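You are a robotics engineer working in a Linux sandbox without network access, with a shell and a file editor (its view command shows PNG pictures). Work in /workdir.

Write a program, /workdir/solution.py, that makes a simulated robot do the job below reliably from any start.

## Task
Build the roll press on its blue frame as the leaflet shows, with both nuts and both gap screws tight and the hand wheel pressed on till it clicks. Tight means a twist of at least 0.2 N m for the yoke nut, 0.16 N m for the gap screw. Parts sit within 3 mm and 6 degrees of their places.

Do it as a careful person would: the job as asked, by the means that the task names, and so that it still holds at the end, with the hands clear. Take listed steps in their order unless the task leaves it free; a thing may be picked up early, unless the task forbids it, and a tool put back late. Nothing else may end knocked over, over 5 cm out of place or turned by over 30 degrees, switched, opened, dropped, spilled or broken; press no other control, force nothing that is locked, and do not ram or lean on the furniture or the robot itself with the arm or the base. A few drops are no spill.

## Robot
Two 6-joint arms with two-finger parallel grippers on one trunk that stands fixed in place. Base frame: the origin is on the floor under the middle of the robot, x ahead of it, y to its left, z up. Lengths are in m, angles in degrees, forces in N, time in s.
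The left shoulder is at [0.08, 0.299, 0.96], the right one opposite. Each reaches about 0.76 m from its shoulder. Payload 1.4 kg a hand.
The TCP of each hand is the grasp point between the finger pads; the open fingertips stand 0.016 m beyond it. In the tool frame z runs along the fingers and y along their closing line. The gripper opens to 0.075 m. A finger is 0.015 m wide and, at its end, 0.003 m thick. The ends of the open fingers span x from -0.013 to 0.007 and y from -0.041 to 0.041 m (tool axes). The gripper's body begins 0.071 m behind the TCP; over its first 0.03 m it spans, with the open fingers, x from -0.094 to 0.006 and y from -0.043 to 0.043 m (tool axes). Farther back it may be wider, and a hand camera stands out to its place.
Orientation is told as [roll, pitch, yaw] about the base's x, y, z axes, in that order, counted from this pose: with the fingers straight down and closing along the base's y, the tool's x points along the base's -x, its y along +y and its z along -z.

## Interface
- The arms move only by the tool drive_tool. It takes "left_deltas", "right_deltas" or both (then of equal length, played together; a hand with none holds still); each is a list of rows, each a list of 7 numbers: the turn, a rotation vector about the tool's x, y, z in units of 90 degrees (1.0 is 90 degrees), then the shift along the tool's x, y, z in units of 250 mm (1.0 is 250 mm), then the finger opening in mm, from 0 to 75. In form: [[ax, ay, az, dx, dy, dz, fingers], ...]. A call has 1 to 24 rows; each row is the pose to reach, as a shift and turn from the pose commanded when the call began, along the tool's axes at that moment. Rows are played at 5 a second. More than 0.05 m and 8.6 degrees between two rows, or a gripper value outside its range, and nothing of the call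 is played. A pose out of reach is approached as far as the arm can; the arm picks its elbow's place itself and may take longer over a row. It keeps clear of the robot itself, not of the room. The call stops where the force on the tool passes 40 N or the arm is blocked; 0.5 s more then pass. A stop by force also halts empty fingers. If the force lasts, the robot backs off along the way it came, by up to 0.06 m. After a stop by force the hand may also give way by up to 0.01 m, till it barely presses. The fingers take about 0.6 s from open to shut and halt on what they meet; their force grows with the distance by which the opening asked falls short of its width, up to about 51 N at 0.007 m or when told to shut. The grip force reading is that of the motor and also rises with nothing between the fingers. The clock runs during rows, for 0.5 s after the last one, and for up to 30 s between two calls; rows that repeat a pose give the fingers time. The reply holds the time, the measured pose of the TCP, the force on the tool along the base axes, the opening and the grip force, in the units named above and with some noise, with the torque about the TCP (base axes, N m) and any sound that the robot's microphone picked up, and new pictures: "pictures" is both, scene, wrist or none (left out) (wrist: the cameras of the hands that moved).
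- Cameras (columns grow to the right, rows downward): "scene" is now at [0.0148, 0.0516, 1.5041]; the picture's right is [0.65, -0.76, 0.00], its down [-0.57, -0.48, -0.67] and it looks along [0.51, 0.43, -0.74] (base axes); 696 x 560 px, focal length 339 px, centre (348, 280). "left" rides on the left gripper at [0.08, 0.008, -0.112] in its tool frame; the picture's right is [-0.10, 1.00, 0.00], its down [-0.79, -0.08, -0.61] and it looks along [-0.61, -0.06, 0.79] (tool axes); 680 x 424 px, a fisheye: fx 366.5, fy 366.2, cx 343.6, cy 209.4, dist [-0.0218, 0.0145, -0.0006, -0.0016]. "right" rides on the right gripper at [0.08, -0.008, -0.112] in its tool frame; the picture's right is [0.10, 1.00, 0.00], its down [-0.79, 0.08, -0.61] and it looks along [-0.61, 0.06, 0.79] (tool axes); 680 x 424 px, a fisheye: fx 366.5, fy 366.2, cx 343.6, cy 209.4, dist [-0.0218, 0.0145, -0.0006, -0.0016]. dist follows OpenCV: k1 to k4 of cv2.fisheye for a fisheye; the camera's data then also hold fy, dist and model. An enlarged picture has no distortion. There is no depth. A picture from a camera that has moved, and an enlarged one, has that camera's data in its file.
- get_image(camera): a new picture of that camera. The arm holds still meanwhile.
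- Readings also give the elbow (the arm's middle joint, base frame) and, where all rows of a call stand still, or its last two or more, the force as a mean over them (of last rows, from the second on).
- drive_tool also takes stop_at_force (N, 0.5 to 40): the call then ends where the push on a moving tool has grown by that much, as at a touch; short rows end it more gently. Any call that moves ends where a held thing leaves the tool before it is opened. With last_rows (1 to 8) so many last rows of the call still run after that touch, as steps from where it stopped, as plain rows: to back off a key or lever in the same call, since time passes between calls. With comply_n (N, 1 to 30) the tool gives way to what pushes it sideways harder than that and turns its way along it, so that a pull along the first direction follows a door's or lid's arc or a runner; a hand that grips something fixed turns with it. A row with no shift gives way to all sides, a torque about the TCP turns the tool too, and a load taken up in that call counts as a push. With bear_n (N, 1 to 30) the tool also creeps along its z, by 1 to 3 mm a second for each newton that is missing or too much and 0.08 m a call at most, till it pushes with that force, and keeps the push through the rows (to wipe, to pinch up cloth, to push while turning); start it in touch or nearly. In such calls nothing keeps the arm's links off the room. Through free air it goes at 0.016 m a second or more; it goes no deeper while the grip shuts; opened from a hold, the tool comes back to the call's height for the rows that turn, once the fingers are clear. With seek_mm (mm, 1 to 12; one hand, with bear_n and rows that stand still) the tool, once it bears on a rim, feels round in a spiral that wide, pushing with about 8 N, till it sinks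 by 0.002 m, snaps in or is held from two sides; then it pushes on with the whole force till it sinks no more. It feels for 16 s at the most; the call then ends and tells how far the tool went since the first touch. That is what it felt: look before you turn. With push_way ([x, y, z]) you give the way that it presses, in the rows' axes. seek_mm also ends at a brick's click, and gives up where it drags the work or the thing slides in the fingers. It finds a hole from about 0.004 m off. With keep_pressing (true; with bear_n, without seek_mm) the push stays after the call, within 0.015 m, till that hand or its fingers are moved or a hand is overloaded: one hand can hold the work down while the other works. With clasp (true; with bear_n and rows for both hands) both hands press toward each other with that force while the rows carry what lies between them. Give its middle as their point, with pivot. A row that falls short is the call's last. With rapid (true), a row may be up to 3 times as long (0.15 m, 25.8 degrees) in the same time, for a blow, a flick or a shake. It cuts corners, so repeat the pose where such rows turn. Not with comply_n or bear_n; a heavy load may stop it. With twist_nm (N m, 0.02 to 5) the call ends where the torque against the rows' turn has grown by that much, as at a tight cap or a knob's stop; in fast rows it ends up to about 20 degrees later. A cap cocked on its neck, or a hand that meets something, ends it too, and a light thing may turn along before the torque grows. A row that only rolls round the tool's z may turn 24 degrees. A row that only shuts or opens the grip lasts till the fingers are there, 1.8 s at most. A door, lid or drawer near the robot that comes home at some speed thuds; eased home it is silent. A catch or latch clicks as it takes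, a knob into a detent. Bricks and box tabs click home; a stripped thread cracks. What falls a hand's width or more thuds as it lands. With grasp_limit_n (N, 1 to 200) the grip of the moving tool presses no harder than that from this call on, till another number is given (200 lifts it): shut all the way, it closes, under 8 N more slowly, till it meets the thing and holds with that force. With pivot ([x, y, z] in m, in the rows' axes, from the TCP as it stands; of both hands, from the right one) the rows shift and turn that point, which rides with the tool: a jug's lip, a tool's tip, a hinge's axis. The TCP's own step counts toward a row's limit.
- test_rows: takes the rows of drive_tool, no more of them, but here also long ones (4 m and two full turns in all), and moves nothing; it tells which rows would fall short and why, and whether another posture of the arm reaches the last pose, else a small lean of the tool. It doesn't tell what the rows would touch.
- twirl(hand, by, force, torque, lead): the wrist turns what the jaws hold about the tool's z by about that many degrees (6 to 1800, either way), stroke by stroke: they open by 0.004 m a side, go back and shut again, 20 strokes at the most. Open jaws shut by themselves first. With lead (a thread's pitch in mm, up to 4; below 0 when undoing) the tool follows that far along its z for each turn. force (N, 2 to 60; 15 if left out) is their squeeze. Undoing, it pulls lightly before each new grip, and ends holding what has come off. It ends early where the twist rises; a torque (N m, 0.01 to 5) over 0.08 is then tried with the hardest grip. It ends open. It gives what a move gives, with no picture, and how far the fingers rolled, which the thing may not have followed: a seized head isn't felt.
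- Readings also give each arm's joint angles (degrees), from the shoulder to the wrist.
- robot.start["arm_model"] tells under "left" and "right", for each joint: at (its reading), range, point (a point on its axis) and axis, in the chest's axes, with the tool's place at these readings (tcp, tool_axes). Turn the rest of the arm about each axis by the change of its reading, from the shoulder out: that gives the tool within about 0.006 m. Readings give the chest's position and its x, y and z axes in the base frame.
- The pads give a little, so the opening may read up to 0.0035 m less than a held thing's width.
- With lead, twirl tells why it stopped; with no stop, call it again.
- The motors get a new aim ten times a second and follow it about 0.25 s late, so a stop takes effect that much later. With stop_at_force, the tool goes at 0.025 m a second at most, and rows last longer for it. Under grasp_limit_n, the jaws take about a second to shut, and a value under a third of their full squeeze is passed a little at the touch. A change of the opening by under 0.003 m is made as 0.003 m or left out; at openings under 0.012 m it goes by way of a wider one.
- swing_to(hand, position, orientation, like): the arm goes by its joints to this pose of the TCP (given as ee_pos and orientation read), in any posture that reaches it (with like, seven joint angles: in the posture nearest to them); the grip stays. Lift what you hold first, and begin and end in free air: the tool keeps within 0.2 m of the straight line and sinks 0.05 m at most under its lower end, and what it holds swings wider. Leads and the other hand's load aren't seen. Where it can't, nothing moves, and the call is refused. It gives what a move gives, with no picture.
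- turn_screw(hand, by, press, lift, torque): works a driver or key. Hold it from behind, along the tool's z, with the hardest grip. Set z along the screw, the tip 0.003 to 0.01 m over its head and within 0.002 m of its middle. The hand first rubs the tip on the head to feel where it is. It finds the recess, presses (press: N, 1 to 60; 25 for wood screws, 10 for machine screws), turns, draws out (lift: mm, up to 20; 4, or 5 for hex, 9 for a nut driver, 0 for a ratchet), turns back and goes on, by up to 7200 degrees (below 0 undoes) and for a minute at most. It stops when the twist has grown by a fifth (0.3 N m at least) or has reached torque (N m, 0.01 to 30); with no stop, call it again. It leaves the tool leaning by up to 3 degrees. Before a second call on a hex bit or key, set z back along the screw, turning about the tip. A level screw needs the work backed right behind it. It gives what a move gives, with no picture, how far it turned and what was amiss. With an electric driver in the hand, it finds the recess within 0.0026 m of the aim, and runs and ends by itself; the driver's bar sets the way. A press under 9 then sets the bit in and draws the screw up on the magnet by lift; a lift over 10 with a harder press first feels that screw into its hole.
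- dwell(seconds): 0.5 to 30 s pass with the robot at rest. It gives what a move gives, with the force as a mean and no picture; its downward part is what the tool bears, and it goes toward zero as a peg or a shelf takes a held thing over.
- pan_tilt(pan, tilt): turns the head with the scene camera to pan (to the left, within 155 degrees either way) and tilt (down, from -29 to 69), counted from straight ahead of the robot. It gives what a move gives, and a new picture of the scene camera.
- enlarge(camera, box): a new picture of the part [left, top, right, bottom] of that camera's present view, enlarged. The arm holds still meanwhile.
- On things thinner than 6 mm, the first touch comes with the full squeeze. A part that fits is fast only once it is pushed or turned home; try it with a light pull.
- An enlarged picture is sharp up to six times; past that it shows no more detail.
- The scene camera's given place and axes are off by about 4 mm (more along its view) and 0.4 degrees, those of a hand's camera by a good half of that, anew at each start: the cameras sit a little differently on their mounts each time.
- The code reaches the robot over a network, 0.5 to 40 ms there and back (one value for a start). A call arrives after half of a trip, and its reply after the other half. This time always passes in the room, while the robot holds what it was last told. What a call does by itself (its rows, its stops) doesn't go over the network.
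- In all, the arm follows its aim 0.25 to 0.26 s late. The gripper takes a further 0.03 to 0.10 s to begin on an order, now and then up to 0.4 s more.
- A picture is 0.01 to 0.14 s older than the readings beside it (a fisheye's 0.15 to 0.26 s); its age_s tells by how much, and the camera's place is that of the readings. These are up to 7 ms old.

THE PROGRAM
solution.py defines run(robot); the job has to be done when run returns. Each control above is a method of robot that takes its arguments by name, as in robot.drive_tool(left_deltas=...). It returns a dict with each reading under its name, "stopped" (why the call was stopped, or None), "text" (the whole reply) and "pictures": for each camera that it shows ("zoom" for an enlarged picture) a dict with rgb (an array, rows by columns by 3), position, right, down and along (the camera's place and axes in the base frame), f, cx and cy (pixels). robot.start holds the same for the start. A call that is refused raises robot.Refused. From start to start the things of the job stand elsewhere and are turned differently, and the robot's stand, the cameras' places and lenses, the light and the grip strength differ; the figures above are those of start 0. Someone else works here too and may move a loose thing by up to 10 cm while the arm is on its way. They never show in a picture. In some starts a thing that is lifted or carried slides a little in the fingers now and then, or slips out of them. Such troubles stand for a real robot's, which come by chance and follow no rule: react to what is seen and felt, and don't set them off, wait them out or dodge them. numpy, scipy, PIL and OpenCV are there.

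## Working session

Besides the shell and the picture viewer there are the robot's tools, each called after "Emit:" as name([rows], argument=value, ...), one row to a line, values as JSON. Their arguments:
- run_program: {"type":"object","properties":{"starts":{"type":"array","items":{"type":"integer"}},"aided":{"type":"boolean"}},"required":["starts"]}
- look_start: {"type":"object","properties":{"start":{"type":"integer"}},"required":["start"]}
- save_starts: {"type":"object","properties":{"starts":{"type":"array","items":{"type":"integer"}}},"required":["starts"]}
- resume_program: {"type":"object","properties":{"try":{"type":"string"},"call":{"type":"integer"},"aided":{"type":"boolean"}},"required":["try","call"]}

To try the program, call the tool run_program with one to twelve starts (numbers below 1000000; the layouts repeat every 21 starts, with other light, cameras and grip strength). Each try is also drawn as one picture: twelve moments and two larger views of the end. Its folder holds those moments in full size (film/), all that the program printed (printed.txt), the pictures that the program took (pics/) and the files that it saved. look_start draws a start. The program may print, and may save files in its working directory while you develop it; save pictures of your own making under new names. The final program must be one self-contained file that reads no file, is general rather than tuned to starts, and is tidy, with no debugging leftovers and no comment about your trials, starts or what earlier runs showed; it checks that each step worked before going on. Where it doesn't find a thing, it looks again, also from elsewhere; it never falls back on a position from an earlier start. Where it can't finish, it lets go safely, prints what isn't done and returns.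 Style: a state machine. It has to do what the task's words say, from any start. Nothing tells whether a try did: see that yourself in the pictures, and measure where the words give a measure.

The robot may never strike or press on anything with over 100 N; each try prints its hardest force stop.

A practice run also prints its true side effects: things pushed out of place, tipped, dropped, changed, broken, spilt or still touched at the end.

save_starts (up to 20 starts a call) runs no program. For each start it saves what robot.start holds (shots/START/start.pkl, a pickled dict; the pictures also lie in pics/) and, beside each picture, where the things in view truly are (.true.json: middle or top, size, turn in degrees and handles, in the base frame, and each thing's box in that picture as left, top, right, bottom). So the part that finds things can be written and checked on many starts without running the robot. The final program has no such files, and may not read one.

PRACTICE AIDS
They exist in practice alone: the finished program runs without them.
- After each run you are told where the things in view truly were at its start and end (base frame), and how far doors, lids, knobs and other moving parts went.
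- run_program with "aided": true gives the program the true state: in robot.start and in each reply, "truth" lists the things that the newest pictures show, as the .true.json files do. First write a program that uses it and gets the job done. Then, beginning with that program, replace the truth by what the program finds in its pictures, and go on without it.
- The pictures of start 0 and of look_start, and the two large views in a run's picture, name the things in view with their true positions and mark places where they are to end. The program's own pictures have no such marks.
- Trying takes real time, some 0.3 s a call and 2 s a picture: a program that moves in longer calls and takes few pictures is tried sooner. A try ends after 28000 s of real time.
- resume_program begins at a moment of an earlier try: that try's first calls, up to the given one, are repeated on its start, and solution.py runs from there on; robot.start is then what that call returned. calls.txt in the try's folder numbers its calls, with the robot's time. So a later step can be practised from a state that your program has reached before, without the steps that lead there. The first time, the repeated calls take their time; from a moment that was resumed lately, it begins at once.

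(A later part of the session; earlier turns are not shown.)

```bash
cd /workdir && sed -n 345,700p src/j_job.py
```

```text
            fit = search_pose(kind.shape, arm.held(), info, view, self.blockers(arm), margin + MM, kind.guesses + guesses)
            note("held", round(fit.share, 2), fit.count, pose_step(arm.held(), fit.T) / UNITS)  # DEV
            if fit.share >= self.least_share(kind):
                arm.load.seen = inv(view.T) @ fit.T
                return True
        return False

    def revise(self):
        """Make sure that the part can be put in as it now lies in the fingers."""
        seat = self.move.seat
        slide = pose_step(seat.T @ self.move.give, self.tool_for(0))
        if norm(slide[:3]) > 5 * MM or norm(slide[3:]) > 6 * DEG:
            move = revised_move(self.move, self.bench)
            note("revised", slide / UNITS, move and move.release / MM)  # DEV
            if move is None:
                raise Trouble(f"the {seat.name} has slid in the fingers")
            self.move = move

    def carry(self):
        arm, seat = self.move.arm, self.move.seat
        self.travel(arm, self.tool_for(seat.approach))
        if seat not in self.seats:
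            return self.lay_down
        self.sight_frame(10 * MM)
        if not self.sight_held():
            raise Trouble(f"the {seat.name} is not seen in the fingers")
        self.revise()
        narrow = seat.approach > seat.entry + 25 * MM and seat.kind is TABLE
        weights = tolerance((1.2 if narrow else 1.5) * MM, 8 * MM, 2 * DEG, seat.way, seat.T[:3, :3] @ seat.kind.spin[3:])
        arm.settle(self.tool_for(seat.approach), seat.tip(seat.approach), weights, 6 if narrow else 3)
        return self.insert

    def put_back(self):
        """Take a part that cannot be put in as it is held back to the bench."""
        move = self.move
        arm, part = move.arm, move.part
        if self.over_seat(arm):
            arm.go(shifted(arm.tool(), min(0, self.rise() - move.seat.approach) * move.seat.way), free=False)
        self.move = best_set_down(move, self.bench)
        if self.move is None:
            arm.take(part.kind, move.take)
            self.move = Move(arm, move.grip, part, move.take, spare_seat(part.kind, part.T), move.take, 0.0)
        return self.carry

    def lay_down(self):
        """Set the part on the bench. One that has turned too far in the fingers is left to right itself there."""
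        move = self.move
        arm, seat, seen = move.arm, move.seat, move.arm.load.seen
        self.sight_held()
        if Spot([arm], seat.kind, seat.T, self.bench.solids(), present_holds(arm)).best(move.grip)[0] == np.inf:
            arm.load.seen = seen
        arm.go(self.tool_for(8 * MM))
        arm.settle(self.tool_for(6 * MM), seat.tip(6 * MM), tolerance(3 * MM, 2 * MM, 2 * DEG, EZ), 3)
        self.advance(-2 * MM, 1.5)
        T = arm.held()
        arm.unload()
        arm.grip(move.grip.wide)
        self.bench.add(Part(seat.kind, shifted(seat.T, (apply(T, seat.kind.shape.middle) - apply(seat.T, seat.kind.shape.middle)) * (1, 1, 0)),
                            move.part.stand if seat.T is move.part.T else None))
        arm.go(shifted(arm.tool(), seat.approach * EZ))
        return self.choose

    # ---- putting it in

    def lead(self):
        """The joints' step that advances the held part by a metre, and where that takes the part. As few joints as
        possible share in it: friction then holds the others where they are."""
        arm, way = self.move.arm, self.move.seat.way
        J = arm.slopes(arm.angles(), arm.held()[:3, 3])[:3]
        joints = [1] if way[2] < 0 else [0] if abs(unit(J[:, 0]) @ way) > 0.9 else [0, 3]
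        step = np.linalg.lstsq(J[:, joints], way, rcond=None)[0] @ JOINT[joints]
        step /= way @ J @ step
        return step, J @ step

    def advance(self, rise, push=None):
        """Move the held part in or out, up to this rise; with a push, it may meet something."""
        arm, way = self.move.arm, self.move.seat.way
        options = {} if push is None else dict(push=pushing(push * way), free=False)
        arm.follow([arm.angles() + (self.rise() - rise) * self.lead()[0]], **options)

    def align(self, shift):
        """Creep to where an advance leads the part into its guides, until a picture confirms the place."""
        arm, seat = self.move.arm, self.move.seat
        lever = {YOKE: 70, LOWER_ROLL: 40, UPPER_ROLL: 40, WHEEL: 27}.get(seat.kind, 20)
        for _ in range(4):
            if self.rise() < seat.entry + 2 * MM:
                self.advance(seat.entry + STANDOFF)
            arm.anchor()
            self.sight_frame()
            line = self.lead()[1]
            start = shift - STANDOFF * line
            T, point = shifted(self.tool_for(seat.entry), start), seat.tip(seat.entry) + start
            weights = tolerance(0.7 * MM, 4 * MM, 0.7 / lever, unit(line), seat.T[:3, :3] @ seat.kind.spin[3:])
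            if norm(weights @ arm.miss(T, point)) < 1:
                return
            miss = arm.settle(T, point, weights, 6)
        if miss > 5:
            raise Trouble(f"the {seat.name} cannot be lined up")

    def depth(self):
        """How far the held part is in its guides, allowing for the bending of the arm under its push."""
        arm, seat = self.move.arm, self.move.seat
        push = max(0.0, -(arm.force + arm.weight * EZ) @ seat.way)
        return seat.entry - self.rise() - push * (seat.way @ arm.slopes(arm.angles())[:3]) ** 2 @ (2 / RIGIDITY)

    def dive(self):
        """Lead the part into its guides; tells whether it went in."""
        seat = self.move.seat
        if seat.kind in (NUT, SCREW, TABLE, WHEEL):
            self.advance(seat.entry - 7 * MM, 2.5)
            self.sight_press(self.move.arm, seat, self.move.arm.held(), 3 * MM)
            note("dive", offset(self), (seat.entry - self.rise()) / MM, self.move.arm.force)  # DEV
            room = seat.entry - self.move.release - 1.6 * MM
            return seat.entry - self.rise() > (1.3 * MM if seat.kind in THREADED else np.clip(room, 1.2 * MM, 3 * MM))
        for push in (0, 2.5, 5):
            self.advance(seat.entry - 7 * MM, push)
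            note("dive", offset(self), self.depth() / MM, self.move.arm.force)  # DEV
            if self.depth() > min(4 * MM, max(2.5 * MM, seat.entry - self.move.release)):
                return True
        return False

    def insert(self):
        arm, seat = self.move.arm, self.move.seat
        arm.go(self.tool_for(seat.entry + STANDOFF + 2 * MM))
        far = unit(np.cross(seat.way, arm.tool()[:3, 1]))
        for tries, (along, aside) in enumerate(FEELERS):
            if tries % 3 == 1:
                self.advance(seat.entry + STANDOFF)
                if not self.sight_held() and tries > 1:
                    arm.go(self.tool_for(seat.approach))
                    self.sight_held()
                    self.revise()
                    arm.go(self.tool_for(seat.entry + STANDOFF + 2 * MM))
                self.revise()
            self.align(along * far + aside * np.cross(far, seat.way))
            if self.dive():
                return self.start_thread if seat.kind in THREADED else self.press_on if seat.kind is WHEEL else self.lower
        raise Trouble(f"the {seat.name} does not go in")

    def lower(self):
        move = self.move
        if self.rise() > move.release + 1.5 * MM:
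            move.arm.go(self.tool_for(move.release - 1 * MM), stride=6 * MM, free=False)
        note("lowered", offset(self), move.release / MM, move.arm.force)  # DEV
        return self.release

    def press_on(self):
        """Slide the wheel along its shaft, then push harder and harder until it clicks."""
        arm, seat = self.move.arm, self.move.seat
        arm.heard = ""
        for push in (3, 8, 20, 26, 32, 37):
            force = push * seat.way
            route = np.vstack([arm.angles(), arm.line(self.tool_for(max(0.0, self.rise() - 12 * MM)), 5 * MM)])
            aims = arm.leading(route, np.r_[force, np.cross((arm.held() - arm.tool())[:3, 3], force)])[2]
            arm.send(aims + aims[-1:] * 3)
            note("push", push, offset(self), arm.force, arm.width / MM)  # DEV
            if "snap" in arm.heard or "click" in arm.heard:
                arm.send([arm.resting(arm.angles())] * 3)
                return self.release
        raise Trouble("the hand wheel does not click")

    def release(self):
        move = self.move
        arm, seat = move.arm, move.seat
        T = self.tool_for(seat.approach)
        arm.unload()
        arm.grip(move.grip.loose)
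        if seat.kind is TABLE:
            arm.go(shifted(arm.tool(), 14 * MM * EZ), free=False)
            arm.grip(40 * MM)
        arm.go(T)
        return self.complete if seat.kind is WHEEL else self.inspect

    def looks_at_seat(self):
        """Pictures of the seat, each with what hides things in it and the share of an outline that counts as seen:
        from where the hand is, from the head, then from other sides."""
        arm, seat = self.busy or self.move.arm, self.move.seat
        middle = apply(seat.T, seat.kind.shape.middle)
        yield self.sight_press(arm, seat, seat.T, 3 * MM), self.blockers(arm), 0.3
        self.park()
        yield self.close_up(around(middle, 0.1, (-0.03, 0.05))), self.blockers(), 0.6
        for turn in (25, -25):
            T = vantage(arm, middle, self.bench.solids(), turn, 5, 0.3)
            if T is not None:
                self.travel(arm, T)
                yield self.sight_press(arm, seat, seat.T, 10 * MM), self.blockers(arm), 0.3

    def inspect(self):
        """See that the part is in its seat. One that is stuck on its way there is taken anew."""
        seat, rises, self.height = self.move.seat, [], None
        for view, blockers, least in self.looks_at_seat():
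            fit = view and fit_in_guides(view, seat, blockers)
            if fit and fit.share > least:
                rises.append(seat.rise(fit.T))
                if seat.kind in THREADED:
                    self.height = rises[-1]
                    return self.reach_knob
                if rises[-1] < 2.5 * MM and seat.kind is not WHEEL:
                    return self.complete
        self.troubles.append(f"the {seat.name} is not in its place")
        if not rises:
            return self.survey
        self.bench.parts.append(Part(seat.kind, seat.at(np.median(rises))))
        return self.choose

    def complete(self):
        seat = self.seats.pop(0)
        self.bench.press.append((seat.kind.shape, seat.T))
        self.move = self.winding = self.height = None
        self.troubles, self.failed = [], []
        return self.choose

    # ---- turning nuts and screws

    def start_thread(self):
        """The first stroke, made with the grip that brought the part."""
        move = self.move
        arm, seat, route = move.arm, move.seat, [move.arm.angles()] * 2
        for turn in np.arange(5, 101, 5) * DEG:
            T = turned(arm.tool(), seat.T[:3, 3], -turn * EZ)
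            q, room = arm.solve(T)
            cramped = room < 8 * DEG or gap(hand_shape(arm.hand, move.grip.wide), T, self.bench.solids()) < 3 * MM
            if room < 0 or turn > FIRST_STROKE and cramped:
                break
            route.append(q)
        note("first stroke", 5 * len(route) - 10)  # DEV
        self.height = self.rise()
        arm.unload()
        arm.follow(paced(arm, route, STROKE_TURN, STROKE_PACE), pushing(3 * seat.way), False)
        arm.grip(move.grip.wide)
        arm.go(shifted(arm.tool(), 25 * MM * EZ))
        return self.reach_knob

    def sight_knob(self):
        """Measure how far the nut or screw has still to go, from where the line of sight to it meets its axis."""
        arm, seat = self.winding.arm, self.winding.seat
        kind, T = seat.kind, seat.at(self.height)
        self.sight_press(arm, seat, T, 4 * MM)
        view = arm.look(around(T[:3, 3], 0.02, (-0.005, kind.shape.high[2] + 0.005)), 70)
        fit = search_pose(kind.shape, T, spread((0.7, 0.7, 2), (0.3, 0.3, 10)), view, self.blockers(arm), 3 * MM, kind.spins)
        knob = apply(fit.T, kind.shape.high * EZ)
        sight = knob - view.T[:3, 3]
        if fit.share > 0.3:
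            self.height = max(0.0, seat.rise(shifted(fit.T, sight * ((T[:3, 3] - knob)[:2] @ sight[:2]) / (sight[:2] @ sight[:2]))))
        note("knob", round(fit.share, 2), pose_step(seat.T, fit.T) / UNITS, self.height / MM)  # DEV

    def reach_knob(self):
        seat = self.seats[0]
        w = self.winding = self.winding or best_winding(self.arms, seat, self.bench.solids())
        note("winding", w.arm.hand, w.grip.T[:3, 2], w.grip.pad / MM, w.low / DEG, w.high / DEG)  # DEV
        w.arm.opening = w.grip.wide
        self.bench.press.append((seat.kind.shape, seat.at(self.height)))
        try:
            self.travel(w.arm, w.tool(w.high, self.height + 25 * MM))
        finally:
            self.bench.press.pop()
        self.sight_knob()
        w.arm.go(w.tool(w.high, self.height))
        return self.wind

    def twist(self):
        """The torque with which the hand turns the part."""
        arm = self.winding.arm
        return (arm.torque + np.cross((arm.tool() - self.winding.seat.T)[:3, 3], arm.force))[2]

    def close_in(self, bearing, within):
        """Bring the open fingers round the middle of the knob."""
        w = self.winding
        T = w.tool(bearing, self.height)
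        w.arm.anchor()
        if w.arm.settle(T, apply(T, w.grip.pad), tolerance(within, within, 4 * DEG, EZ), 6) > 2:
            raise Trouble(f"the fingers do not get round the {w.seat.name}")

    def stroke(self):
        """Forth with a light grip, which slides once the part is down, and back with open fingers.
        Tells whether the part held against it."""
        w = self.winding
        arm, light = w.arm, w.grip.width - 4.5 * MM
        self.close_in(w.high, 2.5 * MM)
        arm.follow(w.arc(w.low, self.height), free=False, opening=light)
        empty, firm = arm.width < light + 1.2 * MM, arm.stopped or self.twist() > FREE_TWIST
        note("stroke", (inv(w.tool(w.low, self.height)) @ arm.tool())[:3, 3] / MM, arm.force, round(self.twist(), 2), arm.width / MM)  # DEV
        if arm.stopped or empty:
            arm.grip(w.grip.wide)
            arm.anchor()
            if self.height > NEARLY_DOWN or not firm:
                raise Trouble(f"the fingers lose the {w.seat.name}")
        self.height = max(0.0, self.height - PITCH * (w.high - w.low) / (2 * np.pi))
        arm.follow(w.arc(w.high, self.height), opening=w.grip.wide)
        return firm

    def wind(self):
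        """Some strokes, then a look at how far the part has come."""
        w, before = self.winding, self.height
        strokes = int(np.clip((before + 1 * MM) / PITCH * 2 * np.pi / (w.high - w.low), 2, 6))
        firm = any(self.stroke() and self.height < NEARLY_DOWN for _ in range(strokes))
        self.sight_knob()
        stalled = before - self.height < 0.2 * MM
        if self.height < NEARLY_DOWN and (firm or stalled):
            return self.tighten
        if stalled:
            raise Trouble(f"the {w.seat.name} does not go down")
        if before - self.height > 1 * MM:
            self.troubles = self.troubles[:-1]
        return self.wind

    def tighten(self):
        """Small steps with the hardest grip, until it slides or the twist is well past the one asked for."""
        w = self.winding
        arm, seat = w.arm, w.seat
        bearing = min(w.high, (w.low + w.high) / 2 + 20 * DEG)
        arm.follow(w.arc(bearing, self.height))
        self.close_in(bearing, 1.5 * MM)
        arm.grip(0)
        route = np.array([arm.solve(turned(arm.tool(), seat.T[:3, 3], -turn * DEG * EZ))[0] for turn in np.arange(0, 36, 2)])
        twists = [0.0, 0.0]
        for aim in arm.leading(route)[2]:
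            arm.send([aim] * 2)
            twists.append(self.twist() - DRAG)
            if arm.stopped or min(twists[-2:]) > 2 * TIGHT[seat.kind] or len(twists) > 7 and max(twists) < FREE_TWIST:
                break
        note("twists", np.array(twists))  # DEV
        arm.send([arm.resting(arm.angles())] * 2)
        arm.grip(w.grip.wide)
        self.sight_knob()
        arm.go(shifted(arm.tool(), 25 * MM * EZ))
        if sorted(twists)[-2] < TIGHT[seat.kind] + 0.03:
            raise Trouble(f"the {seat.name} is not tight")
        if self.height > NEARLY_DOWN:
            raise Trouble(f"the {seat.name} binds before it is down")
        return self.complete


def run(robot):
    if develop(robot):  # DEV
        return  # DEV
    job = Job(robot)
    job.run(job.begin)
```

```bash
cd /workdir && cat src/h_plan.py
```

```text
# ---------------------------------------------------------------- what goes where

class Seat:
    """A place for a part. Counted back along `way`: from where it comes straight on, where it meets its guides,
    and how far short it may be let go. Where it comes on, it leans by so much to spare the arm some reach."""

    def __init__(self, kind, name, T, approach, entry=0.0, drop=0.0, way=-EZ, lean=0.0):
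        self.kind, self.name, self.T, self.way = kind, name, T, way
        self.approach, self.entry, self.drop, self.lean = approach * MM, entry * MM, drop * MM, lean * DEG

    def at(self, rise):
        lean = self.lean * ramp(rise, self.entry + 7 * MM, self.approach)
        return shifted(turned(self.T, apply(self.T, self.kind.shape.middle), -lean * EY), -rise * self.way)

    def rise(self, T):
        """How far short of the seat the part is at T."""
        return float((apply(self.T, self.kind.shape.middle) - apply(T, self.kind.shape.middle)) @ self.way)

    def tip(self, rise):
        """The point of the part that must find the guides."""
        T, shape = self.at(rise), self.kind.shape
        lead = 0 if self.kind in ROLLS else ((shape.cloud - shape.middle) @ (self.way @ T[:3, :3])).max()
        return apply(T, shape.middle) + lead * self.way


def press_seats():
    """The seats in the order of the leaflet."""
    lower, upper = SILL_TOP + HALF_HIGH, SILL_TOP + HALF_HIGH + DOUBLE_HIGH
    yoke_top, over = POST_TOP + YOKE_HIGH, turned(np.eye(4), HALF.shape.middle, np.pi * EY)

    def seat(kind, name, x, y, z, clear, guides, drop=0, turn=np.eye(4), lean=0):
        return Seat(kind, name, pose(np.array([x, y, z]) * MM) @ turn, clear - z, guides - z, drop, -EZ, lean)

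    def pair(kind, name, x, z, guides, drop=0, turn=np.eye(4)):
        return [seat(kind, f"{side} {name}", -s * x, s * STAND_Y, z, STUD_TOP + 8, guides, drop, turn) for side, s in SIDE.items()]

    return [*pair(HALF, "lower half bearing", 0, SILL_TOP, POST_TOP, 45),
            seat(LOWER_ROLL, "lower roll", 0, 0, lower, STUD_TOP + 16, lower + 7),
            *pair(DOUBLE, "double bearing", 0, lower, POST_TOP, 28),
            seat(UPPER_ROLL, "upper roll", 0, 0, upper, STUD_TOP + 16, upper + 7),
            *pair(HALF, "upper half bearing", 0, upper, POST_TOP, 13, over),
            seat(YOKE, "yoke", 0, 0, POST_TOP, STUD_TOP + 20, STUD_TOP, 5),
            *pair(NUT, "yoke nut", STUD_X, yoke_top, STUD_TOP),
            *pair(SCREW, "gap screw", 0, upper + HALF_HIGH, yoke_top),
            seat(TABLE, "rear feed table", BLOCK_X, 0, BLOCK_TOP, 85, PEG_TOP, 7.5, lean=2),
            seat(TABLE, "front feed table", -BLOCK_X, 0, BLOCK_TOP, 55, PEG_TOP, 5),
            Seat(WHEEL, "hand wheel", pose(np.array([0, -HUB_SEAT - HUB_END, upper]) * MM), SHAFT_END - HUB_SEAT + 10,
                 SHAFT_END - HUB_SEAT, 0, EY)]


class Bench:
    """What stands where: the press as far as it is built, the loose parts, their stands, the leaflet, the robot's chest."""

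    def __init__(self, base, leaflet):
        self.base, self.fixtures = base, [(LEAFLET, leaflet), (CHEST, base)]
        self.press, self.parts, self.stands = [(FRAME, np.eye(4))], [], []
        self.top = list(FRAME.cloud[:4, :2])  # points that are known to lie on the bench

    def add(self, part):
        self.parts.append(part)
        self.top.append(part.middle()[:2])
        place = footing(part.T)
        if part.stand and all(norm((place - T)[:3, 3]) > 15 * MM for _, T in self.stands):
            self.stands.append((part.stand, place))

    def solids(self, without=None):
        return self.press + self.stands + [(p.kind.shape, p.T) for p in self.parts if p is not without] + self.fixtures

    def free_spots(self, size, without, count=6):
        """Places with room for a part of this size, well apart, the roomiest first."""
        hull = cv2.convexHull(np.float32(self.top))
        grid = np.stack(np.meshgrid(*[np.arange(*span, 0.015) for span in BENCH_AREA.T]), -1).reshape(-1, 2)
        grid = grid[[cv2.pointPolygonTest(hull, tuple(p), True) > 0.01 for p in grid]]
        taken = np.vstack([apply(T, shape.skin)[:, :2] for shape, T in self.solids(without)])
        room = np.where((np.abs(grid) < FRAME.high[:2]).all(1), 0, cKDTree(taken).query(grid)[0])
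        spots = []
        for i in np.argsort(0.15 * grid[:, 0] - np.minimum(room, size + 0.05)):
            if room[i] > min(size, 0.035) + 0.01 and all(norm(grid[i] - spot[:2]) > 0.07 for spot in spots):
                spots.append(np.r_[grid[i], 0])
        return spots[:count]


# ---------------------------------------------------------------- choosing arms and grips

FIRST_STROKE = 60 * DEG  # the least turn that the hand which brings a nut or screw must give it
STROKE_TURN, STROKE_PACE = 8 * DEG, np.array([5, 4, 5, 9, 9, 9]) * DEG  # of the tool and of the joints, in a row


def posture_cost(arm, tools, steps):
    """For many tool poses: the cost of standing in each, and after each of the steps; inf where out of reach."""
    room = np.min([arm.solve(step @ tools)[1] for step in steps], 0)
    tilt = np.arctan2(-tools[..., 2, 0], -tools[..., 2, 2]) / DEG
    cost = 2 * (1 - ramp(room, 0, 15 * DEG)) ** 2 + 8 * (1 - ramp(room, 0, 5.4 * DEG)) + 2 * tools[..., 2, 1] ** 2
    return np.where(room < 0, np.inf, cost + 1.5 * (np.maximum(tilt - 20, 0) / 35) ** 2 + np.maximum(10 - tilt, 0) / 60)


def crowding(least, limit):
    """The cost of passing so near to something."""
    return np.inf if least < limit else 3 * max(0, 1 - least / (6 * MM)) ** 2


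def hover_over(kind):
    """How far the hand rises from a grip until the part, or the fingers, are clear."""
    return {SCREW: 40, WHEEL: 55, YOKE: 30}.get(kind, 38) * MM


class Station:
    """A pose in which a part is taken or left. Its costs for each arm, grip and turn of the part count the arm's
    posture at first; what the hand may run into is added where a plan asks for it."""

    def __init__(self, arms, kind, T, steps, solids, holds):
        self.arms, self.kind, self.T, self.solids, self.holds = arms, kind, T, solids, holds
        self.costs, self.checked = np.full((len(arms),) + holds.shape[:2], np.inf, np.float32), {}
        tools = T @ holds
        fit = (tools[..., 2, 2] < -0.2) & (np.abs(tools[..., 2, 1]) < 0.65)
        fit[fit] = lowest(hand_shape("left", 0), tools[fit]) > -0.5 * MM
        for costs, arm in zip(self.costs, arms):
            costs[fit] = posture_cost(arm, tools[fit], steps)

    def check(self, a, g, grip):
        """The full cost of the cheapest turn for an arm and a grip, the hold, and the rise at which to let go."""
        t = int(self.costs[a, g].argmin())
        if (a, g, t) not in self.checked:
            cost, self.checked[a, g, t] = self.hindrance(self.arms[a].hand, grip, self.holds[g, t])
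            self.costs[a, g, t] += cost
        return self.costs[a, g, t], self.holds[g, t], self.checked[a, g, t]

    def best(self, grip):
        """The same for the truly cheapest turn, where there is just one arm and one grip."""
        while (0, 0, self.costs[0, 0].argmin()) not in self.checked:
            self.check(0, 0, grip)
        return self.check(0, 0, grip)


class Spot(Station):
    """A station on the bench."""

    def __init__(self, arms, kind, T, solids, holds, vacant=False):
        super().__init__(arms, kind, T, [np.eye(4), pose(hover_over(kind) * EZ)], solids, holds)
        self.vacant = vacant

    def hindrance(self, hand, grip, hold):
        if self.vacant and gap(self.kind.shape, self.T, self.solids, 10 * MM) < 10 * MM:
            self.costs[:] = np.inf
        shape, T = hand_shape(hand, grip.wide), self.T @ hold
        least = lowest(shape, T) + 2 * MM
        for rise in (0, 12, 25, 40):
            if least >= 1.5 * MM:
                least = min(least, gap(shape, shifted(T, rise * MM * EZ), self.solids + [(self.kind.shape, self.T)]))
        return crowding(least, 1.5 * MM), 0.0


class Berth(Station):
    """A station in the press. A threaded part must also be turned there."""

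    def __init__(self, arms, seat, solids, holds):
        self.seat = seat
        self.turns = [turned(np.eye(4), seat.T[:3, 3], -a * FIRST_STROKE * EZ) for a in (0.5, 1) if seat.kind in THREADED]
        steps = [seat.at(rise) @ inv(seat.T) for rise in (seat.drop / 2, seat.approach / 2, seat.approach)] + self.turns
        super().__init__(arms, seat.kind, seat.T, steps, solids, holds)

    def hindrance(self, hand, grip, hold):
        seat, shape = self.seat, hand_shape(hand, grip.loose)
        limit, passing = (-0.5 * MM, hand_shape(hand, grip.width)) if seat.kind is TABLE else (1.5 * MM, shape)
        least, best = 6 * MM, (np.inf, 0.0)
        rises = np.arange(seat.drop, seat.approach, 12 * MM)[1:]
        for T in [turn @ seat.T for turn in self.turns] + [seat.at(rise) for rise in [seat.drop, *rises, seat.approach]]:
            if least >= limit:
                least = min(least, gap(passing, T @ hold, self.solids))
        for rise in np.linspace(seat.drop, 0, 1 + min(12, int(seat.drop / MM))):
            if crowding(least, limit) < best[0]:
                least = min(least, gap(shape, seat.at(rise) @ hold, self.solids))
                best = min(best, (crowding(least, limit) + 2 * rise / max(seat.drop, MM), rise))
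        return best


class Move:
    """An arm takes a part with a grip and brings it to a seat. `take` and `give` are the tool's poses in the part's axes."""

    def __init__(self, arm, grip, part, take, seat, give, release):
        self.arm, self.grip, self.part, self.take = arm, grip, part, take
        self.seat, self.give, self.release = seat, give, release


def spare_seat(kind, T):
    return Seat(kind, "spare spot", T, hover_over(kind) / MM)


def spare_spots(arms, kind, bench, without, holds):
    """All the ways to lay a part down on a free place of the bench."""
    solids = bench.solids(without)
    return [Spot(arms, kind, pose(at, rot(yaw * EZ)) @ rest.T, solids, holds, True)
            for at in bench.free_spots(kind.shape.size, without) for rest in kind.rests if rest.stand is None
            for yaw in np.arange(0, rest.period - 1e-6, 15 * DEG)]


def cheapest_path(costs, sources, fees, regrip, legs):
    """From a table of costs by station and by grip, with the goal in its last row: the total, and the legs as
    (station, grip, station), from one of the first `sources` stations. `regrip` is the cost of each further leg."""
    stages = costs[sources:-1]
    ahead, values = [costs[-1] + fees], []
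    for _ in range(legs - 1):
        values.append((stages + ahead[-1]).min(1))
        ahead.append((stages + values[-1][:, None]).min(0) + fees + regrip)
    totals = costs[:sources] + np.array(ahead)[:, None]
    left, here, grip = np.unravel_index(totals.argmin(), totals.shape)
    path = []
    for leg in range(left - 1, -1, -1):
        stage = (stages[:, grip] + values[leg]).argmin()
        path.append((here, grip, sources + stage))
        here, grip = sources + stage, (stages[stage] + ahead[leg]).argmin()
    return totals.min(), path + [(here, grip, len(costs) - 1)]


def best_move(arms, parts, seat, bench, failed):
    """The first move on the cheapest way for one of the parts to the seat, or None. A part that no grip takes
    straight there is laid down on the way. Arms and grips that are listed as failed cost more."""
    kind, count, regrip = seat.kind, len(seat.kind.grips), 4 + 0.7 * seat.kind.weight
    fees = np.float32([grip.cost + 1.5 * failed.count((arm, grip)) for arm in arms for grip in kind.grips])
    stations = [Spot(arms, kind, part.T, bench.solids(part), kind.holds) for part in parts]
    goal = Berth(arms, seat, bench.solids(parts[0] if len(parts) == 1 else None), kind.holds)
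    goal.costs[:, [grip.cost == MAKESHIFT for grip in kind.grips]] = np.inf
    bound, best = 60.0, None
    for legs in (1, 4):
        if legs > 1 and bound > regrip + 4:
            stations += spare_spots(arms, kind, bench, parts[0] if len(parts) == 1 else None, kind.holds)
        row = stations + [goal]
        costs = np.array([station.costs.min(-1).ravel() for station in row])
        for _ in range(1500):
            hope, path = cheapest_path(costs, len(parts), fees, regrip, legs if len(stations) > len(parts) else 1)
            if hope > bound - 0.3 * len(path):
                break
            ends = [[row[i].check(*divmod(k, count), kind.grips[k % count]) for i in (start, end)] for start, k, end in path]
            total = sum(take[0] + give[0] + fees[k] + regrip for (take, give), (_, k, _) in zip(ends, path)) - regrip
            if total < bound:
                (start, k, end), (take, give) = path[0], ends[0]
                target = seat if row[end] is goal else spare_seat(kind, row[end].T)
                bound, best = total, Move(arms[k // count], kind.grips[k % count], parts[start], take[1], target, *give[1:])
                best.note = round(float(total), 1), [(arms[k // count].hand[0], int(k % count)) for _, k, _ in path], _  # DEV
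            for i in {i for start, _, end in path for i in (start, end)}:
                costs[i] = row[i].costs.min(-1).ravel()
    return best


def present_holds(arm):
    return np.array([[turn @ arm.hold() for turn in arm.load.kind.turns]])


def revised_move(move, bench):
    """The move as it must be made with the part as it now lies in the hand; None if it cannot be made so."""
    cost, give, release = Berth([move.arm], move.seat, bench.solids(), present_holds(move.arm)).best(move.grip)
    return Move(move.arm, move.grip, move.part, move.take, move.seat, give, release) if cost < np.inf else None


def best_set_down(move, bench):
    """A move that lays the part, as the arm now holds it, on a free place of the bench; None if there is none."""
    arm, kind = move.arm, move.part.kind
    spots = spare_spots([arm], kind, bench, None, present_holds(arm))
    for _ in range(200 * bool(spots)):
        spot = min(spots, key=lambda s: s.costs.min() + 3 * (1 - s.T[2, :3] @ move.part.T[2, :3]))
        hope = spot.costs.min()
        cost, give, _ = spot.best(move.grip)
        if cost < hope + 0.3:
            return Move(arm, move.grip, move.part, move.take, spare_seat(kind, spot.T), give, 0.0)
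    return None


class Winding:
    """How an arm turns a threaded part: with this grip, in strokes from the bearing `high` to `low`.
    A stroke is as long as one call allows, and keeps the elbow well bent."""

    def __init__(self, arm, seat, grip, solids):
        self.arm, self.seat, self.grip = arm, seat, grip
        shape, bearings = hand_shape(arm.hand, grip.wide), np.arange(-160, 161, 5) * DEG
        poses = np.array([self.tool(bearing, 0) for bearing in bearings])
        q, room = arm.solve(poses)
        free = (np.minimum(room, arm.solve(shifted(poses, seat.approach * EZ))[1]) > 8 * DEG) & (q[:, 2] > 50 * DEG)
        free[free] = [gap(shape, T, solids) > 2.5 * MM for T in poses[free]]
        rows = np.maximum((np.abs(np.diff(q, axis=0)) / STROKE_PACE).max(1), 5 * DEG / STROKE_TURN)
        along = np.r_[0, np.cumsum(np.where(free[1:] & free[:-1], rows, 99))]
        ends = np.searchsorted(along, along + 17, "right") - 1
        first = np.argmax(bearings[ends] - bearings - 1e-3 * (along[ends] - along))
        self.low, self.high = bearings[first], bearings[ends[first]]

    def tool(self, bearing, rise):
        return self.seat.at(rise) @ pose(R=rot(bearing * EZ)) @ self.grip.T

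    def arc(self, last, rise):
        """The joint angles from the present bearing to another, one set a row."""
        across = (inv(self.seat.T) @ self.arm.tool())[:3, 1]
        bearings = np.linspace(np.arctan2(-across[0], across[1]), last, 40)
        route = self.arm.solve(np.array([self.tool(bearing, rise) for bearing in bearings]))[0]
        return paced(self.arm, route, STROKE_TURN, STROKE_PACE)


def best_winding(arms, seat, solids):
    """The arm and grip with the longest stroke; deep and upright grips are liked better."""
    usual = seat.kind.grips[0]
    grips = [Grip(apply(usual.T, usual.pad) / MM, 0, tilt, usual.width / MM, cost + 25 * (tilt / 70) ** 4, (0, depth))
             for tilt in (0, 20, 40, 50, 60, 70) for depth, cost in ((4, 0), (7, 6), (10, 22))]
    choices = [Winding(arm, seat, grip, solids) for grip in grips for arm in arms]
    return max(choices, key=lambda w: w.high - w.low - w.grip.cost * DEG)


# ---------------------------------------------------------------- routes

def ascent(arm, q, bodies, height):
    """The joint angles on the way up from q until everything in the hand is above `height`."""
    route = [q]
    while len(route) < 30 and min(lowest(shape, arm.tool(route[-1]) @ place) for shape, place in bodies) < height:
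        q, room = arm.solve(shifted(arm.tool(route[-1]), 10 * MM * EZ))
        route.append(q if room > 3 * DEG else route[-1] - 1 * DEG * JOINT[1])
    return route


def paced(arm, route, turn=6.5 * DEG, joints=6.5 * DEG):
    """The route in even steps, one a row, with a gentle start and end."""
    poses = [arm.tool(q) for q in route]
    steps = np.array([pose_step(a, b) for a, b in zip(poses, poses[1:])]).reshape(-1, 2, 3)
    lengths = np.c_[np.linalg.norm(steps, axis=2) / (32 * MM, turn), np.abs(np.diff(route, axis=0)) / joints]
    along = np.r_[0, np.cumsum(lengths.max(1) + 1e-6)]
    pace = np.ones(int(along[-1] + 2.3))
    pace[[0, -1]] = 0.35
    marks = np.cumsum(pace) / pace.sum() * along[-1]
    return np.array([np.interp(marks, along, joint) for joint in np.transpose(route)]).T


def way_back(arm, distance):
    """The route by which the arm came, backward, up to where the tool was so far from here."""
    route = [arm.angles()]
    for q in arm.trail[::-1]:
        route.append(q)
        if norm((arm.tool(q) - arm.tool())[:3, 3]) > distance:
            break
    return paced(arm, route)


def passage(arm, goal, solids, berth):
    """The lowest route to the joint angles `goal` that keeps the hand and its load so far from the solids."""
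    def room(q):
        T = arm.tool(q)
        return min(min(gap(shape, T @ place, solids, berth + 5 * MM), lowest(shape, T @ place)) for shape, place in bodies)

    bodies = [(hand_shape(arm.hand, max(arm.opening, arm.width)), np.eye(4))]
    if arm.load:
        bodies.append((arm.load.kind.shape, inv(arm.hold())))
    start = arm.angles()
    near = norm((arm.tool(goal) - arm.tool())[:2, 3]) < 50 * MM
    routes = []
    for height in np.array([0] * near + [80, 110, 140, 170, 200, 240]) * MM:
        up, down = ascent(arm, start, bodies, height), ascent(arm, goal, bodies, height)
        across = np.linspace(up[-1], down[-1], 3 + int(np.abs(up[-1] - down[-1]).max() / (2 * DEG)))
        route = up + list(across[1:-1]) + down[::-1]
        least = min(room(q) for q in across)
        routes.append((least, route))
        if least >= (min(room(start), room(goal)) - 1 * MM if height == 0 else berth):
            return paced(arm, route)
    return paced(arm, max(routes, key=lambda r: r[0])[1])


def vantage(arm, target, solids, turn, least_tilt, distance):
    """A tool pose from which the hand camera looks straight at the target, turned so far from the arm's own
    direction; None if the arm reaches none."""
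    toward = target - apply(arm.base, shoulder(arm.hand))
    for tilt in np.arange(least_tilt, 61, 5) * DEG:
        R = tool_axes(tilt, np.arctan2(toward[1], toward[0]) + turn * DEG)
        T = pose(target - R @ (arm.mount[:3, 3] + distance * arm.mount[:3, 2]), R)
        shape = hand_shape(arm.hand, 75 * MM)
        if arm.solve(T)[1] > 10 * DEG and min(lowest(shape, T), gap(shape, T, solids, 40 * MM)) >= 40 * MM:
            return T
    return None
```

```bash
cd /workdir && cat src/c_models.py src/e_parts.py
```

```text
# ---------------------------------------------------------------- the press and its parts
# Frame axes: x from its front to its back, y toward the gears, z up from the bench. Sizes in mm.

STAND_Y, STUD_X, BLOCK_X = 66.0, 25.6, 46.0
SILL_TOP, POST_TOP, STUD_TOP, PIN_TOP, BLOCK_TOP, PEG_TOP = 31.1, 105.5, 127.4, 116.5, 35.3, 44.9
HALF_HIGH, DOUBLE_HIGH, YOKE_HIGH, NUT_HIGH, SCREW_HIGH, KNOB_FOOT = 18.0, 34.3, 12.0, 18.0, 53.0, 39.3
SHAFT_END, HUB_SEAT, HUB_END, TEETH = 102.0, 81.5, 32.8, 17


def mirrored(a, b):
    return [(a, b), (-b, -a)]


def polygon(n, r, centre=(0, 0)):
    a = np.arange(n) * 2 * np.pi / n
    return np.c_[np.cos(a), np.sin(a)] * r + centre


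def frame_shape():
    s = Shape(2.5)
    s.box((-69.2, 69.2), (-104.7, 104.7), (0, 12.9), "blue", 1.9)
    for y in mirrored(57, 75):
        s.box((-36, 36), y, (12.9, SILL_TOP), "blue", 1.8)
        for x in mirrored(15.3, 36):
            s.box(x, y, (SILL_TOP, POST_TOP), "blue", 2.6)
    for x in mirrored(35.8, 56.2):
        s.box(x, (-22, 22), (12.9, BLOCK_TOP), "blue", 2.9)
    for i in (-1, 1):
        for j in (-1, 1):
            top, r, chamfer = (PIN_TOP, 3.85, 1.6) if i == j else (STUD_TOP, 3.78, 1.05)
            s.rod((i * STUD_X, j * STAND_Y, POST_TOP), EZ, top - POST_TOP, r, "steel", (0, chamfer))
            s.rod((i * BLOCK_X, j * 11, BLOCK_TOP), EZ, PEG_TOP - BLOCK_TOP, 2.9, "steel", (0, 0.6))
            s.prism(polygon(6, 7, (i * 58, j * 93)), 12.9, 18.8, "steel")
    return s


def bearing_shape(high, groove_down):
    s = Shape(1.2)
    a, w, g = 14.95, 12.5, 7.4
    s.box((-g, g), (-w, w), (g * groove_down, high - g), "bronze", edges=False)
    for x in mirrored(g, a):
        s.box(x, (-w, w), (0, high), "bronze", edges=False)
    for z, up, grooved, arc in ((high, 1, True, (100, 260)), (0, -1, groove_down, (-80, 80))):
        for i in (-1, 1):
            s.edge((i * a, -9, z), (i * a, 9, z), up * EZ, i * EX, 0.2, "bronze", FREE)
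            for x in mirrored(8, 14.5) if grooved else [(-14.5, 14.5)]:
                s.edge((x[0], i * w, z), (x[1], i * w, z), up * EZ, i * EY, 0.6, "bronze", FREE)
            if grooved:
                s.edge((i * g, -12, z), (i * g, 12, z), up * EZ, -i * EX, 0, "bronze", FREE)
                s.ring(np.array([0, i * w, z]), EY, g + 0.2, (0, i), (-1, 0), "bronze", arc, FREE)
    for x in mirrored(a, 19.7):
        for y in mirrored(9.55, w):
            s.box(x, y, (0.1, high - 0.1), "bronze", 0.25)
    return s.done()


def roll_shape(long_end):
    s = Shape(1.6)
    s.rod((0, -35.4, 0), EY, 70.8, 16.4, "steel", (0.7, 0.7))
    for i in (-1, 1):
        s.rod((0, i * 35.4, 0), i * EY, 17.6, 9, "steel")
        s.ring(np.array([0, i * 35.5, 0]), i * EY, 9.1, (0, 1), (1, 0), "steel", owner=FREE)
        s.rod((0, i * 53, 0), i * EY, 28, 6.8, "steel")
    s.rod((0, 81, 0), EY, 9, 14.2, "black")
    tooth = np.array([(13.5, -1.4), (16, -1.4), (18.1, -0.35), (18.1, 0.35), (16, 1.4), (13.5, 1.4)])
    for a in np.arange(TEETH) * 2 * np.pi / TEETH:
        s.prism(tooth @ rot(a * EZ)[:2, :2], 81, 90, "black", axes=(0, 2, 1))
    if long_end:
        s.rod((0, -81, 0), -EY, SHAFT_END - 81, 6, "steel", (0, 1))
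    return s.done()


def shaft_shape():
    s = Shape(1.0)
    s.rod((0, -86, 0), -EY, SHAFT_END - 86, 6, "steel", (0, 1))
    return s.done()


def add_yoke(s, z):
    x, c = 35.9, 3.1
    for a, b in mirrored(54, 78):
        outline = [(-x, a + c), (c - x, a), (x - c, a), (x, a + c), (x, b - c), (x - c, b), (c - x, b), (-x, b - c)]
        s.prism(outline, z, z + YOKE_HIGH, "yellow", 0.8)
    s.box((-12.2, 12.2), (-54, 54), (z, z + YOKE_HIGH), "yellow", 0.8)
    return s


def nut_shape():
    s = Shape(0.8)
    s.rod((0, 0, 0), EZ, 6, 7.6, "bronze", (0.4, 0))
    s.rod((0, 0, 6), EZ, NUT_HIGH - 6, 11.6, "bronze")
    s.ring(np.array([0, 0, NUT_HIGH]), EZ, 4.5, (0, 1), (-1, 0), "bronze", owner=FREE)
    return s.done()


def screw_shape():
    s = Shape(1.2)
    s.rod((0, 0, 0), EZ, KNOB_FOOT, 3.9, "steel", (0.8, 0))
    s.star((0, 0, KNOB_FOOT), EZ, SCREW_HIGH - KNOB_FOOT, 15.6, 1.65, 12, "red")
    return s.done()


def table_shape():
    s = Shape(1.5)
    s.box((-10, 10), (-20, 20), (0, 27.8), "white", 0.1)
    s.box((-20.9, 20.9), (-27, 27), (27.8, 30.8), "white", 0.2)
    for y in mirrored(24, 27):
        s.box((-20.9, 20.9), y, (30.8, 36.8), "white", 0.2)
    return s.done()


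def wheel_shape():
    s = Shape(1.5)
    s.star((0, 0, 0), EY, 14, 31.2, 3, 14, "black")
    s.rod((0, 14, 0), EY, HUB_END - 14, 12, "black")
    s.rod((0, 0, 0), -EY, 1.6, 10, "steel")
    return s.done()


def block_shape(*boxes):
    s = Shape(3.0)
    for box in boxes:
        s.box(*box, "green", edges=False)
    return s.done()


FRAME, YOKED, SHAFT = frame_shape().done(), add_yoke(frame_shape(), POST_TOP).done(), shaft_shape()
# The green stands, about the spot on the bench under the part that they hold.
RACK = block_shape(((-36, 36), (-55, 55), (0, 5)), *[((-36, 36), y, (5, 23)) for y in mirrored(38, 50)],
                   *[(x, y, (23, 35)) for x in mirrored(10, 36) for y in mirrored(38, 50)])
SCREW_BLOCK = block_shape(((-19, 19), (-19, 19), (0, 26)))
CRADLE = block_shape(((-28, 28), (-20, 34), (0, 4)), ((-27, 27), (-7, 21), (4, 18)))
LEAFLET = block_shape(((0, 150), (-225, 225), (0, 280)))  # the room that it takes up behind the middle of its foot
CHEST_MARGIN = 22  # by which the hands keep off the robot's chest plate, which is given in its base frame
CHEST = block_shape(np.array([(-72, 154), (-408, 408), (870, 893)]) + (-CHEST_MARGIN, CHEST_MARGIN))

# Cross sections of a finger in tool axes: z, x from and to, inner and outer face beyond the half opening.
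FINGER = [(16, -5, 6.8, 0, 3), (0, -20, 6.8, 0.4, 7.5), (-38, -58, 6.8, 2, 19.5), (-54, -95, 6.8, 3, 25), (-62, -95, 6.8, 3, 25.6)]


def hand_shape(hand, opening, with_camera=True):
    """The gripper in tool axes, for an opening in m."""
    return gripper_shape(hand, round(opening / MM) / 2, with_camera)


@lru_cache(maxsize=None)
def gripper_shape(hand, h, with_camera):
    s = Shape(3.0)
    for i in (-1, 1):
        cuts = [[(x, i * (h + y), z) for x, y in ((x0, y0), (x1, y0), (x1, y1), (x0, y1))] for z, x0, x1, y0, y1 in FINGER]
        for a, b in zip(cuts, cuts[1:]):
            s.hull(a, b, "black", edges=False)
    s.box((-95, 6.8), (-44, 44), (-88, -62), "black", edges=False)
    s.box((-93, -15), (-29, 29), (-150, -88), "black", edges=False)
    s.box((-82, -6), (-38, 38), (-215, -150), "black", edges=False)
    if with_camera:
        y = 7.5 * SIDE[hand]
        s.box((-15, 75), (y - 5, y + 5), (-129, -119), "black", edges=False)
        s.prism(polygon(4, 16, (83, -124)), y - 12, y + 12, "black", edges=False, axes=(0, 2, 1))
    return s.done()
# ---------------------------------------------------------------- kinds of parts

class Rest:
    """A way in which a part lies: its pose over the origin, the turn after which it looks the same again, its stand,
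    and whether parts are laid out so."""

    def __init__(self, T, period, stand, usual):
        self.T, self.period, self.stand, self.usual = T, period, stand, usual


class Grip:
    """The tool's pose in a part's axes, with a spot of the finger pads (x, z) on a point of the part."""

    def __init__(self, point, bearing, tilt, width, cost=0.0, pad=(0, 8), play=6):
        self.pad, self.width, self.cost = np.array([pad[0], 0, pad[1]]) * MM, width * MM, cost
        self.T = pose(np.array(point) * MM, tool_axes(tilt * DEG, bearing * DEG)) @ pose(-self.pad)
        self.wide, self.loose = min(width + 14, 75) * MM, (width + play) * MM


class Kind:
    """A kind of part. A half turn about each of `flips`, or any turn about `axle`, leaves it as it is; its rim has
    so many `lobes`. It can lie with any of `ups` pointing up, or so high on a stand. A fit is sure from the share `sure`."""

    def __init__(self, name, shape, weight, grips, ups, sure, flips=(), axle=None, lobes=1, stand=None, centre=None):
        self.name, self.shape, self.weight, self.grips, self.sure = name, shape, weight, grips, sure
        self.axle, self.centre = axle, shape.middle if centre is None else centre
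        self.spin = np.zeros(6) if axle is None else np.r_[0, 0, 0, axle]
        self.turns = [np.eye(4)] + [turned(np.eye(4), shape.middle, np.pi * axis) for axis in flips]
        if axle is not None:
            self.turns = [pose(R=rot(a * DEG * axle)) for a in range(0, 360, 6)]
        spins = [pose(R=rot(a * 120 * DEG / lobes * axle)) for a in (-1, 1) if lobes > 1]
        slides = [pose(a * MM * axle) @ spin for a in (-3, 3) for spin in [np.eye(4)] + spins if lobes == TEETH]
        self.spins, self.guesses = spins, spins + slides
        self.holds = np.array([[turn @ grip.T for turn in self.turns] for grip in grips])
        self.rests = [self.lying(unit(up), stand is None and abs(up[2]) == 1) for up in ups]
        if stand is not None:
            self.rests.insert(0, Rest(pose(stand[1] * MM * EZ), self.lying(EZ, True).period, stand[0], True))

    def lying(self, up, usual):
        R = rot(np.arccos(up[2]) * unit(np.cross(up, EZ) + 1e-9 * EY))
        T = pose(R=R) @ pose(-self.shape.middle)
        same = sum(up @ turn[:3, :3] @ up > 0.9999 for turn in self.turns)
        return Rest(shifted(T, -lowest(self.shape, T) * EZ), 2 * np.pi / same, None, usual)

    def own_turn(self, R):
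        """The turn nearest to R that leaves the part as it is."""
        if self.axle is None:
            return max(self.turns, key=lambda turn: np.trace(turn[:3, :3].T @ R))
        u = np.roll(self.axle, 1)
        v = np.cross(self.axle, u)
        return pose(R=rot(self.axle * np.arctan2(v @ R @ u - u @ R @ v, u @ R @ u + v @ R @ v)))

    def freedoms(self, T):
        """The steps that the part can make as it lies, as columns: two shifts, a turn on the bench, and its spin."""
        up, none = T[2, :3], np.zeros(3)
        return np.array([np.r_[T[0, :3], none], np.r_[T[1, :3], none], np.r_[np.cross(self.shape.middle, up), up], self.spin]).T

    def doubt(self, T, shift_mm, turn_deg, height_mm=0.2):
        """The covariance of the pose of a part that lies about at T."""
        F = self.freedoms(T) * (shift_mm * MM, shift_mm * MM, turn_deg * DEG, 8 * DEG)
        return F @ F.T + np.linalg.inv(spread(height_mm, 0.2 + 0.3 * height_mm))

    def levelled(self, T, fitted):
        """The pose nearest to `fitted` in which the part lies as it does at T."""
        for _ in range(2):
            F = self.freedoms(T)
            units = np.r_[1, 1, 1, [self.shape.size] * 3]
            x, y, turn, spin = np.linalg.lstsq(F * units[:, None], pose_step(T, fitted) * units, rcond=1e-4)[0]
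            T = shifted(turned(T, apply(T, self.shape.middle), turn * EZ), (x, y, 0)) @ pose(R=rot(spin * F[3:, 3]))
        return T


def pinches(bearing, width, middle, spots, step=5, **options):
    """Grips from all round the closing line on the spots (x, y, z, cost), each from its own side of the part's middle."""
    return [Grip(spot[:3], bearing, tilt, width, spot[3], **options) for spot in spots for tilt in range(-180, 180, step)
            if np.subtract(spot[:3], middle) @ tool_axes(tilt * DEG, bearing * DEG)[:, 2] < 3]


def bearing_grips(high, faces):
    """On the side faces near a face that is given as (height, way into the part); or on the ends of a flange."""
    spots = [(0, 5, 0)] + [(i * x, depth, cost) for x, depth, cost in ((6, 4.5, 0.2), (11, 3.5, 0.6), (9, 0, 1)) for i in (-1, 1)]
    sides = [(x, 0, z + way * depth, cost) for z, way in faces for x, depth, cost in spots]
    flanges = [(0, y, z + way * 5, MAKESHIFT) for z, way in faces for y in (-9, 9)]
    return pinches(0, 25, (0, 0, high / 2), sides) + pinches(90, 39.4, (0, 0, high / 2), flanges)


def roll_kind(name, long_end, weight, centre):
    grips = [Grip((0, 8, 0), bearing, tilt, 32.8, abs(tilt) / 60, (-3, 4)) for bearing in (-90, 90) for tilt in range(-10, 41, 10)]
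    return Kind(name, roll_shape(long_end), weight, grips, [(0, -0.015, 1)], 0.35, (), EY, TEETH, (RACK, 31), centre * MM * EY)


def yoke_grips():
    tilts = range(-20, 71, 5)
    bar = [Grip((0, y, 12), bearing, tilt, 24.2, abs(y) / 15) for y in (0, -18, 18) for bearing in (-90, 90) for tilt in tilts]
    return bar + [Grip((x, y, 11), bearing, tilt, 24, 1.5) for x in (-26, 26) for y in (-66, 66) for bearing in (0, 180) for tilt in tilts]


def table_grips():
    """On the rails, the tray's ends or the foot. The grips on a far corner of the rails reach down behind the yoke."""
    rails = [(0, 0, 32, 0)] + [(i * x, 0, z, cost) for x, z, cost in ((9, 33, 0.3), (16, 35, 1)) for i in (-1, 1)]
    corner = [Grip((20.9, 0, 36.8), 0, tilt, 54, 1.5 + 7 * max(0, tilt - 51), (2.3, 11), 3.2) for tilt in np.r_[36:52, 51.5, 52, 52.5]]
    ends = pinches(90, 41.8, (0, 0, 20), [(0, y, 32, 1.5) for y in (0, -18, 18)])
    foot = [g for bearing, width in ((0, 40), (90, 20)) for g in pinches(bearing, width, (0, 0, 20), [(0, 0, 6, MAKESHIFT)])]
    return pinches(0, 54, (0, 0, 20), rails) + corner + ends + foot


MAKESHIFT = 2.0  # a grip that costs just this much serves only to lay a part down differently
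HALF = Kind("half bearing", bearing_shape(HALF_HIGH, False), 1.0, bearing_grips(HALF_HIGH, [(HALF_HIGH, -1), (0, 1)]),
            [EZ, -EZ, EX, EY], 0.55, [EZ])
DOUBLE = Kind("double bearing", bearing_shape(DOUBLE_HIGH, True), 2.0, bearing_grips(DOUBLE_HIGH, [(DOUBLE_HIGH, -1)]),
              [EZ, EX, EY], 0.55, [EX, EY, EZ])
LOWER_ROLL, UPPER_ROLL = roll_kind("lower roll", False, 6.7, 9), roll_kind("upper roll", True, 6.9, 6)
YOKE = Kind("yoke", add_yoke(Shape(1.8), 0).done(), 5.3, yoke_grips(), [EZ], 0.5)
NUT = Kind("yoke nut", nut_shape(), 0.5, pinches(0, 23.2, (0, 0, 10.5), [(0, 0, 13.5, 0), (0, 0, 8, 0.5)], pad=(1, 10)),
           [EZ, -EZ, EX], 0.42, (), EZ)
SCREW = Kind("gap screw", screw_shape(), 0.5, pinches(0, 30.2, (0, 0, 44), [(0, 0, 46, 0), (0, 0, 40, 1)]),
             [(1, 0, 0.3), EX, -EZ], 0.42, (), EZ, 12, (SCREW_BLOCK, 4))
TABLE = Kind("feed table", table_shape(), 0.5, table_grips(), [EZ, -EZ, (1, 0, 0.392), (0, 1, 0.252)], 0.4, [EZ])
WHEEL = Kind("hand wheel", wheel_shape(), 0.5, pinches(90, 60.8, (0, 10, 0), [(0, 7, 0, 0), (0, 16, 0, 1)], 10, pad=(-3, 4)),
             [EY, -EY, EZ, (0, -1, 0.98)], 0.45, (), EY, 14, (CRADLE, 36))
KINDS = [HALF, DOUBLE, LOWER_ROLL, UPPER_ROLL, YOKE, NUT, SCREW, TABLE, WHEEL]
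ROLLS, THREADED = (LOWER_ROLL, UPPER_ROLL), (NUT, SCREW)
```

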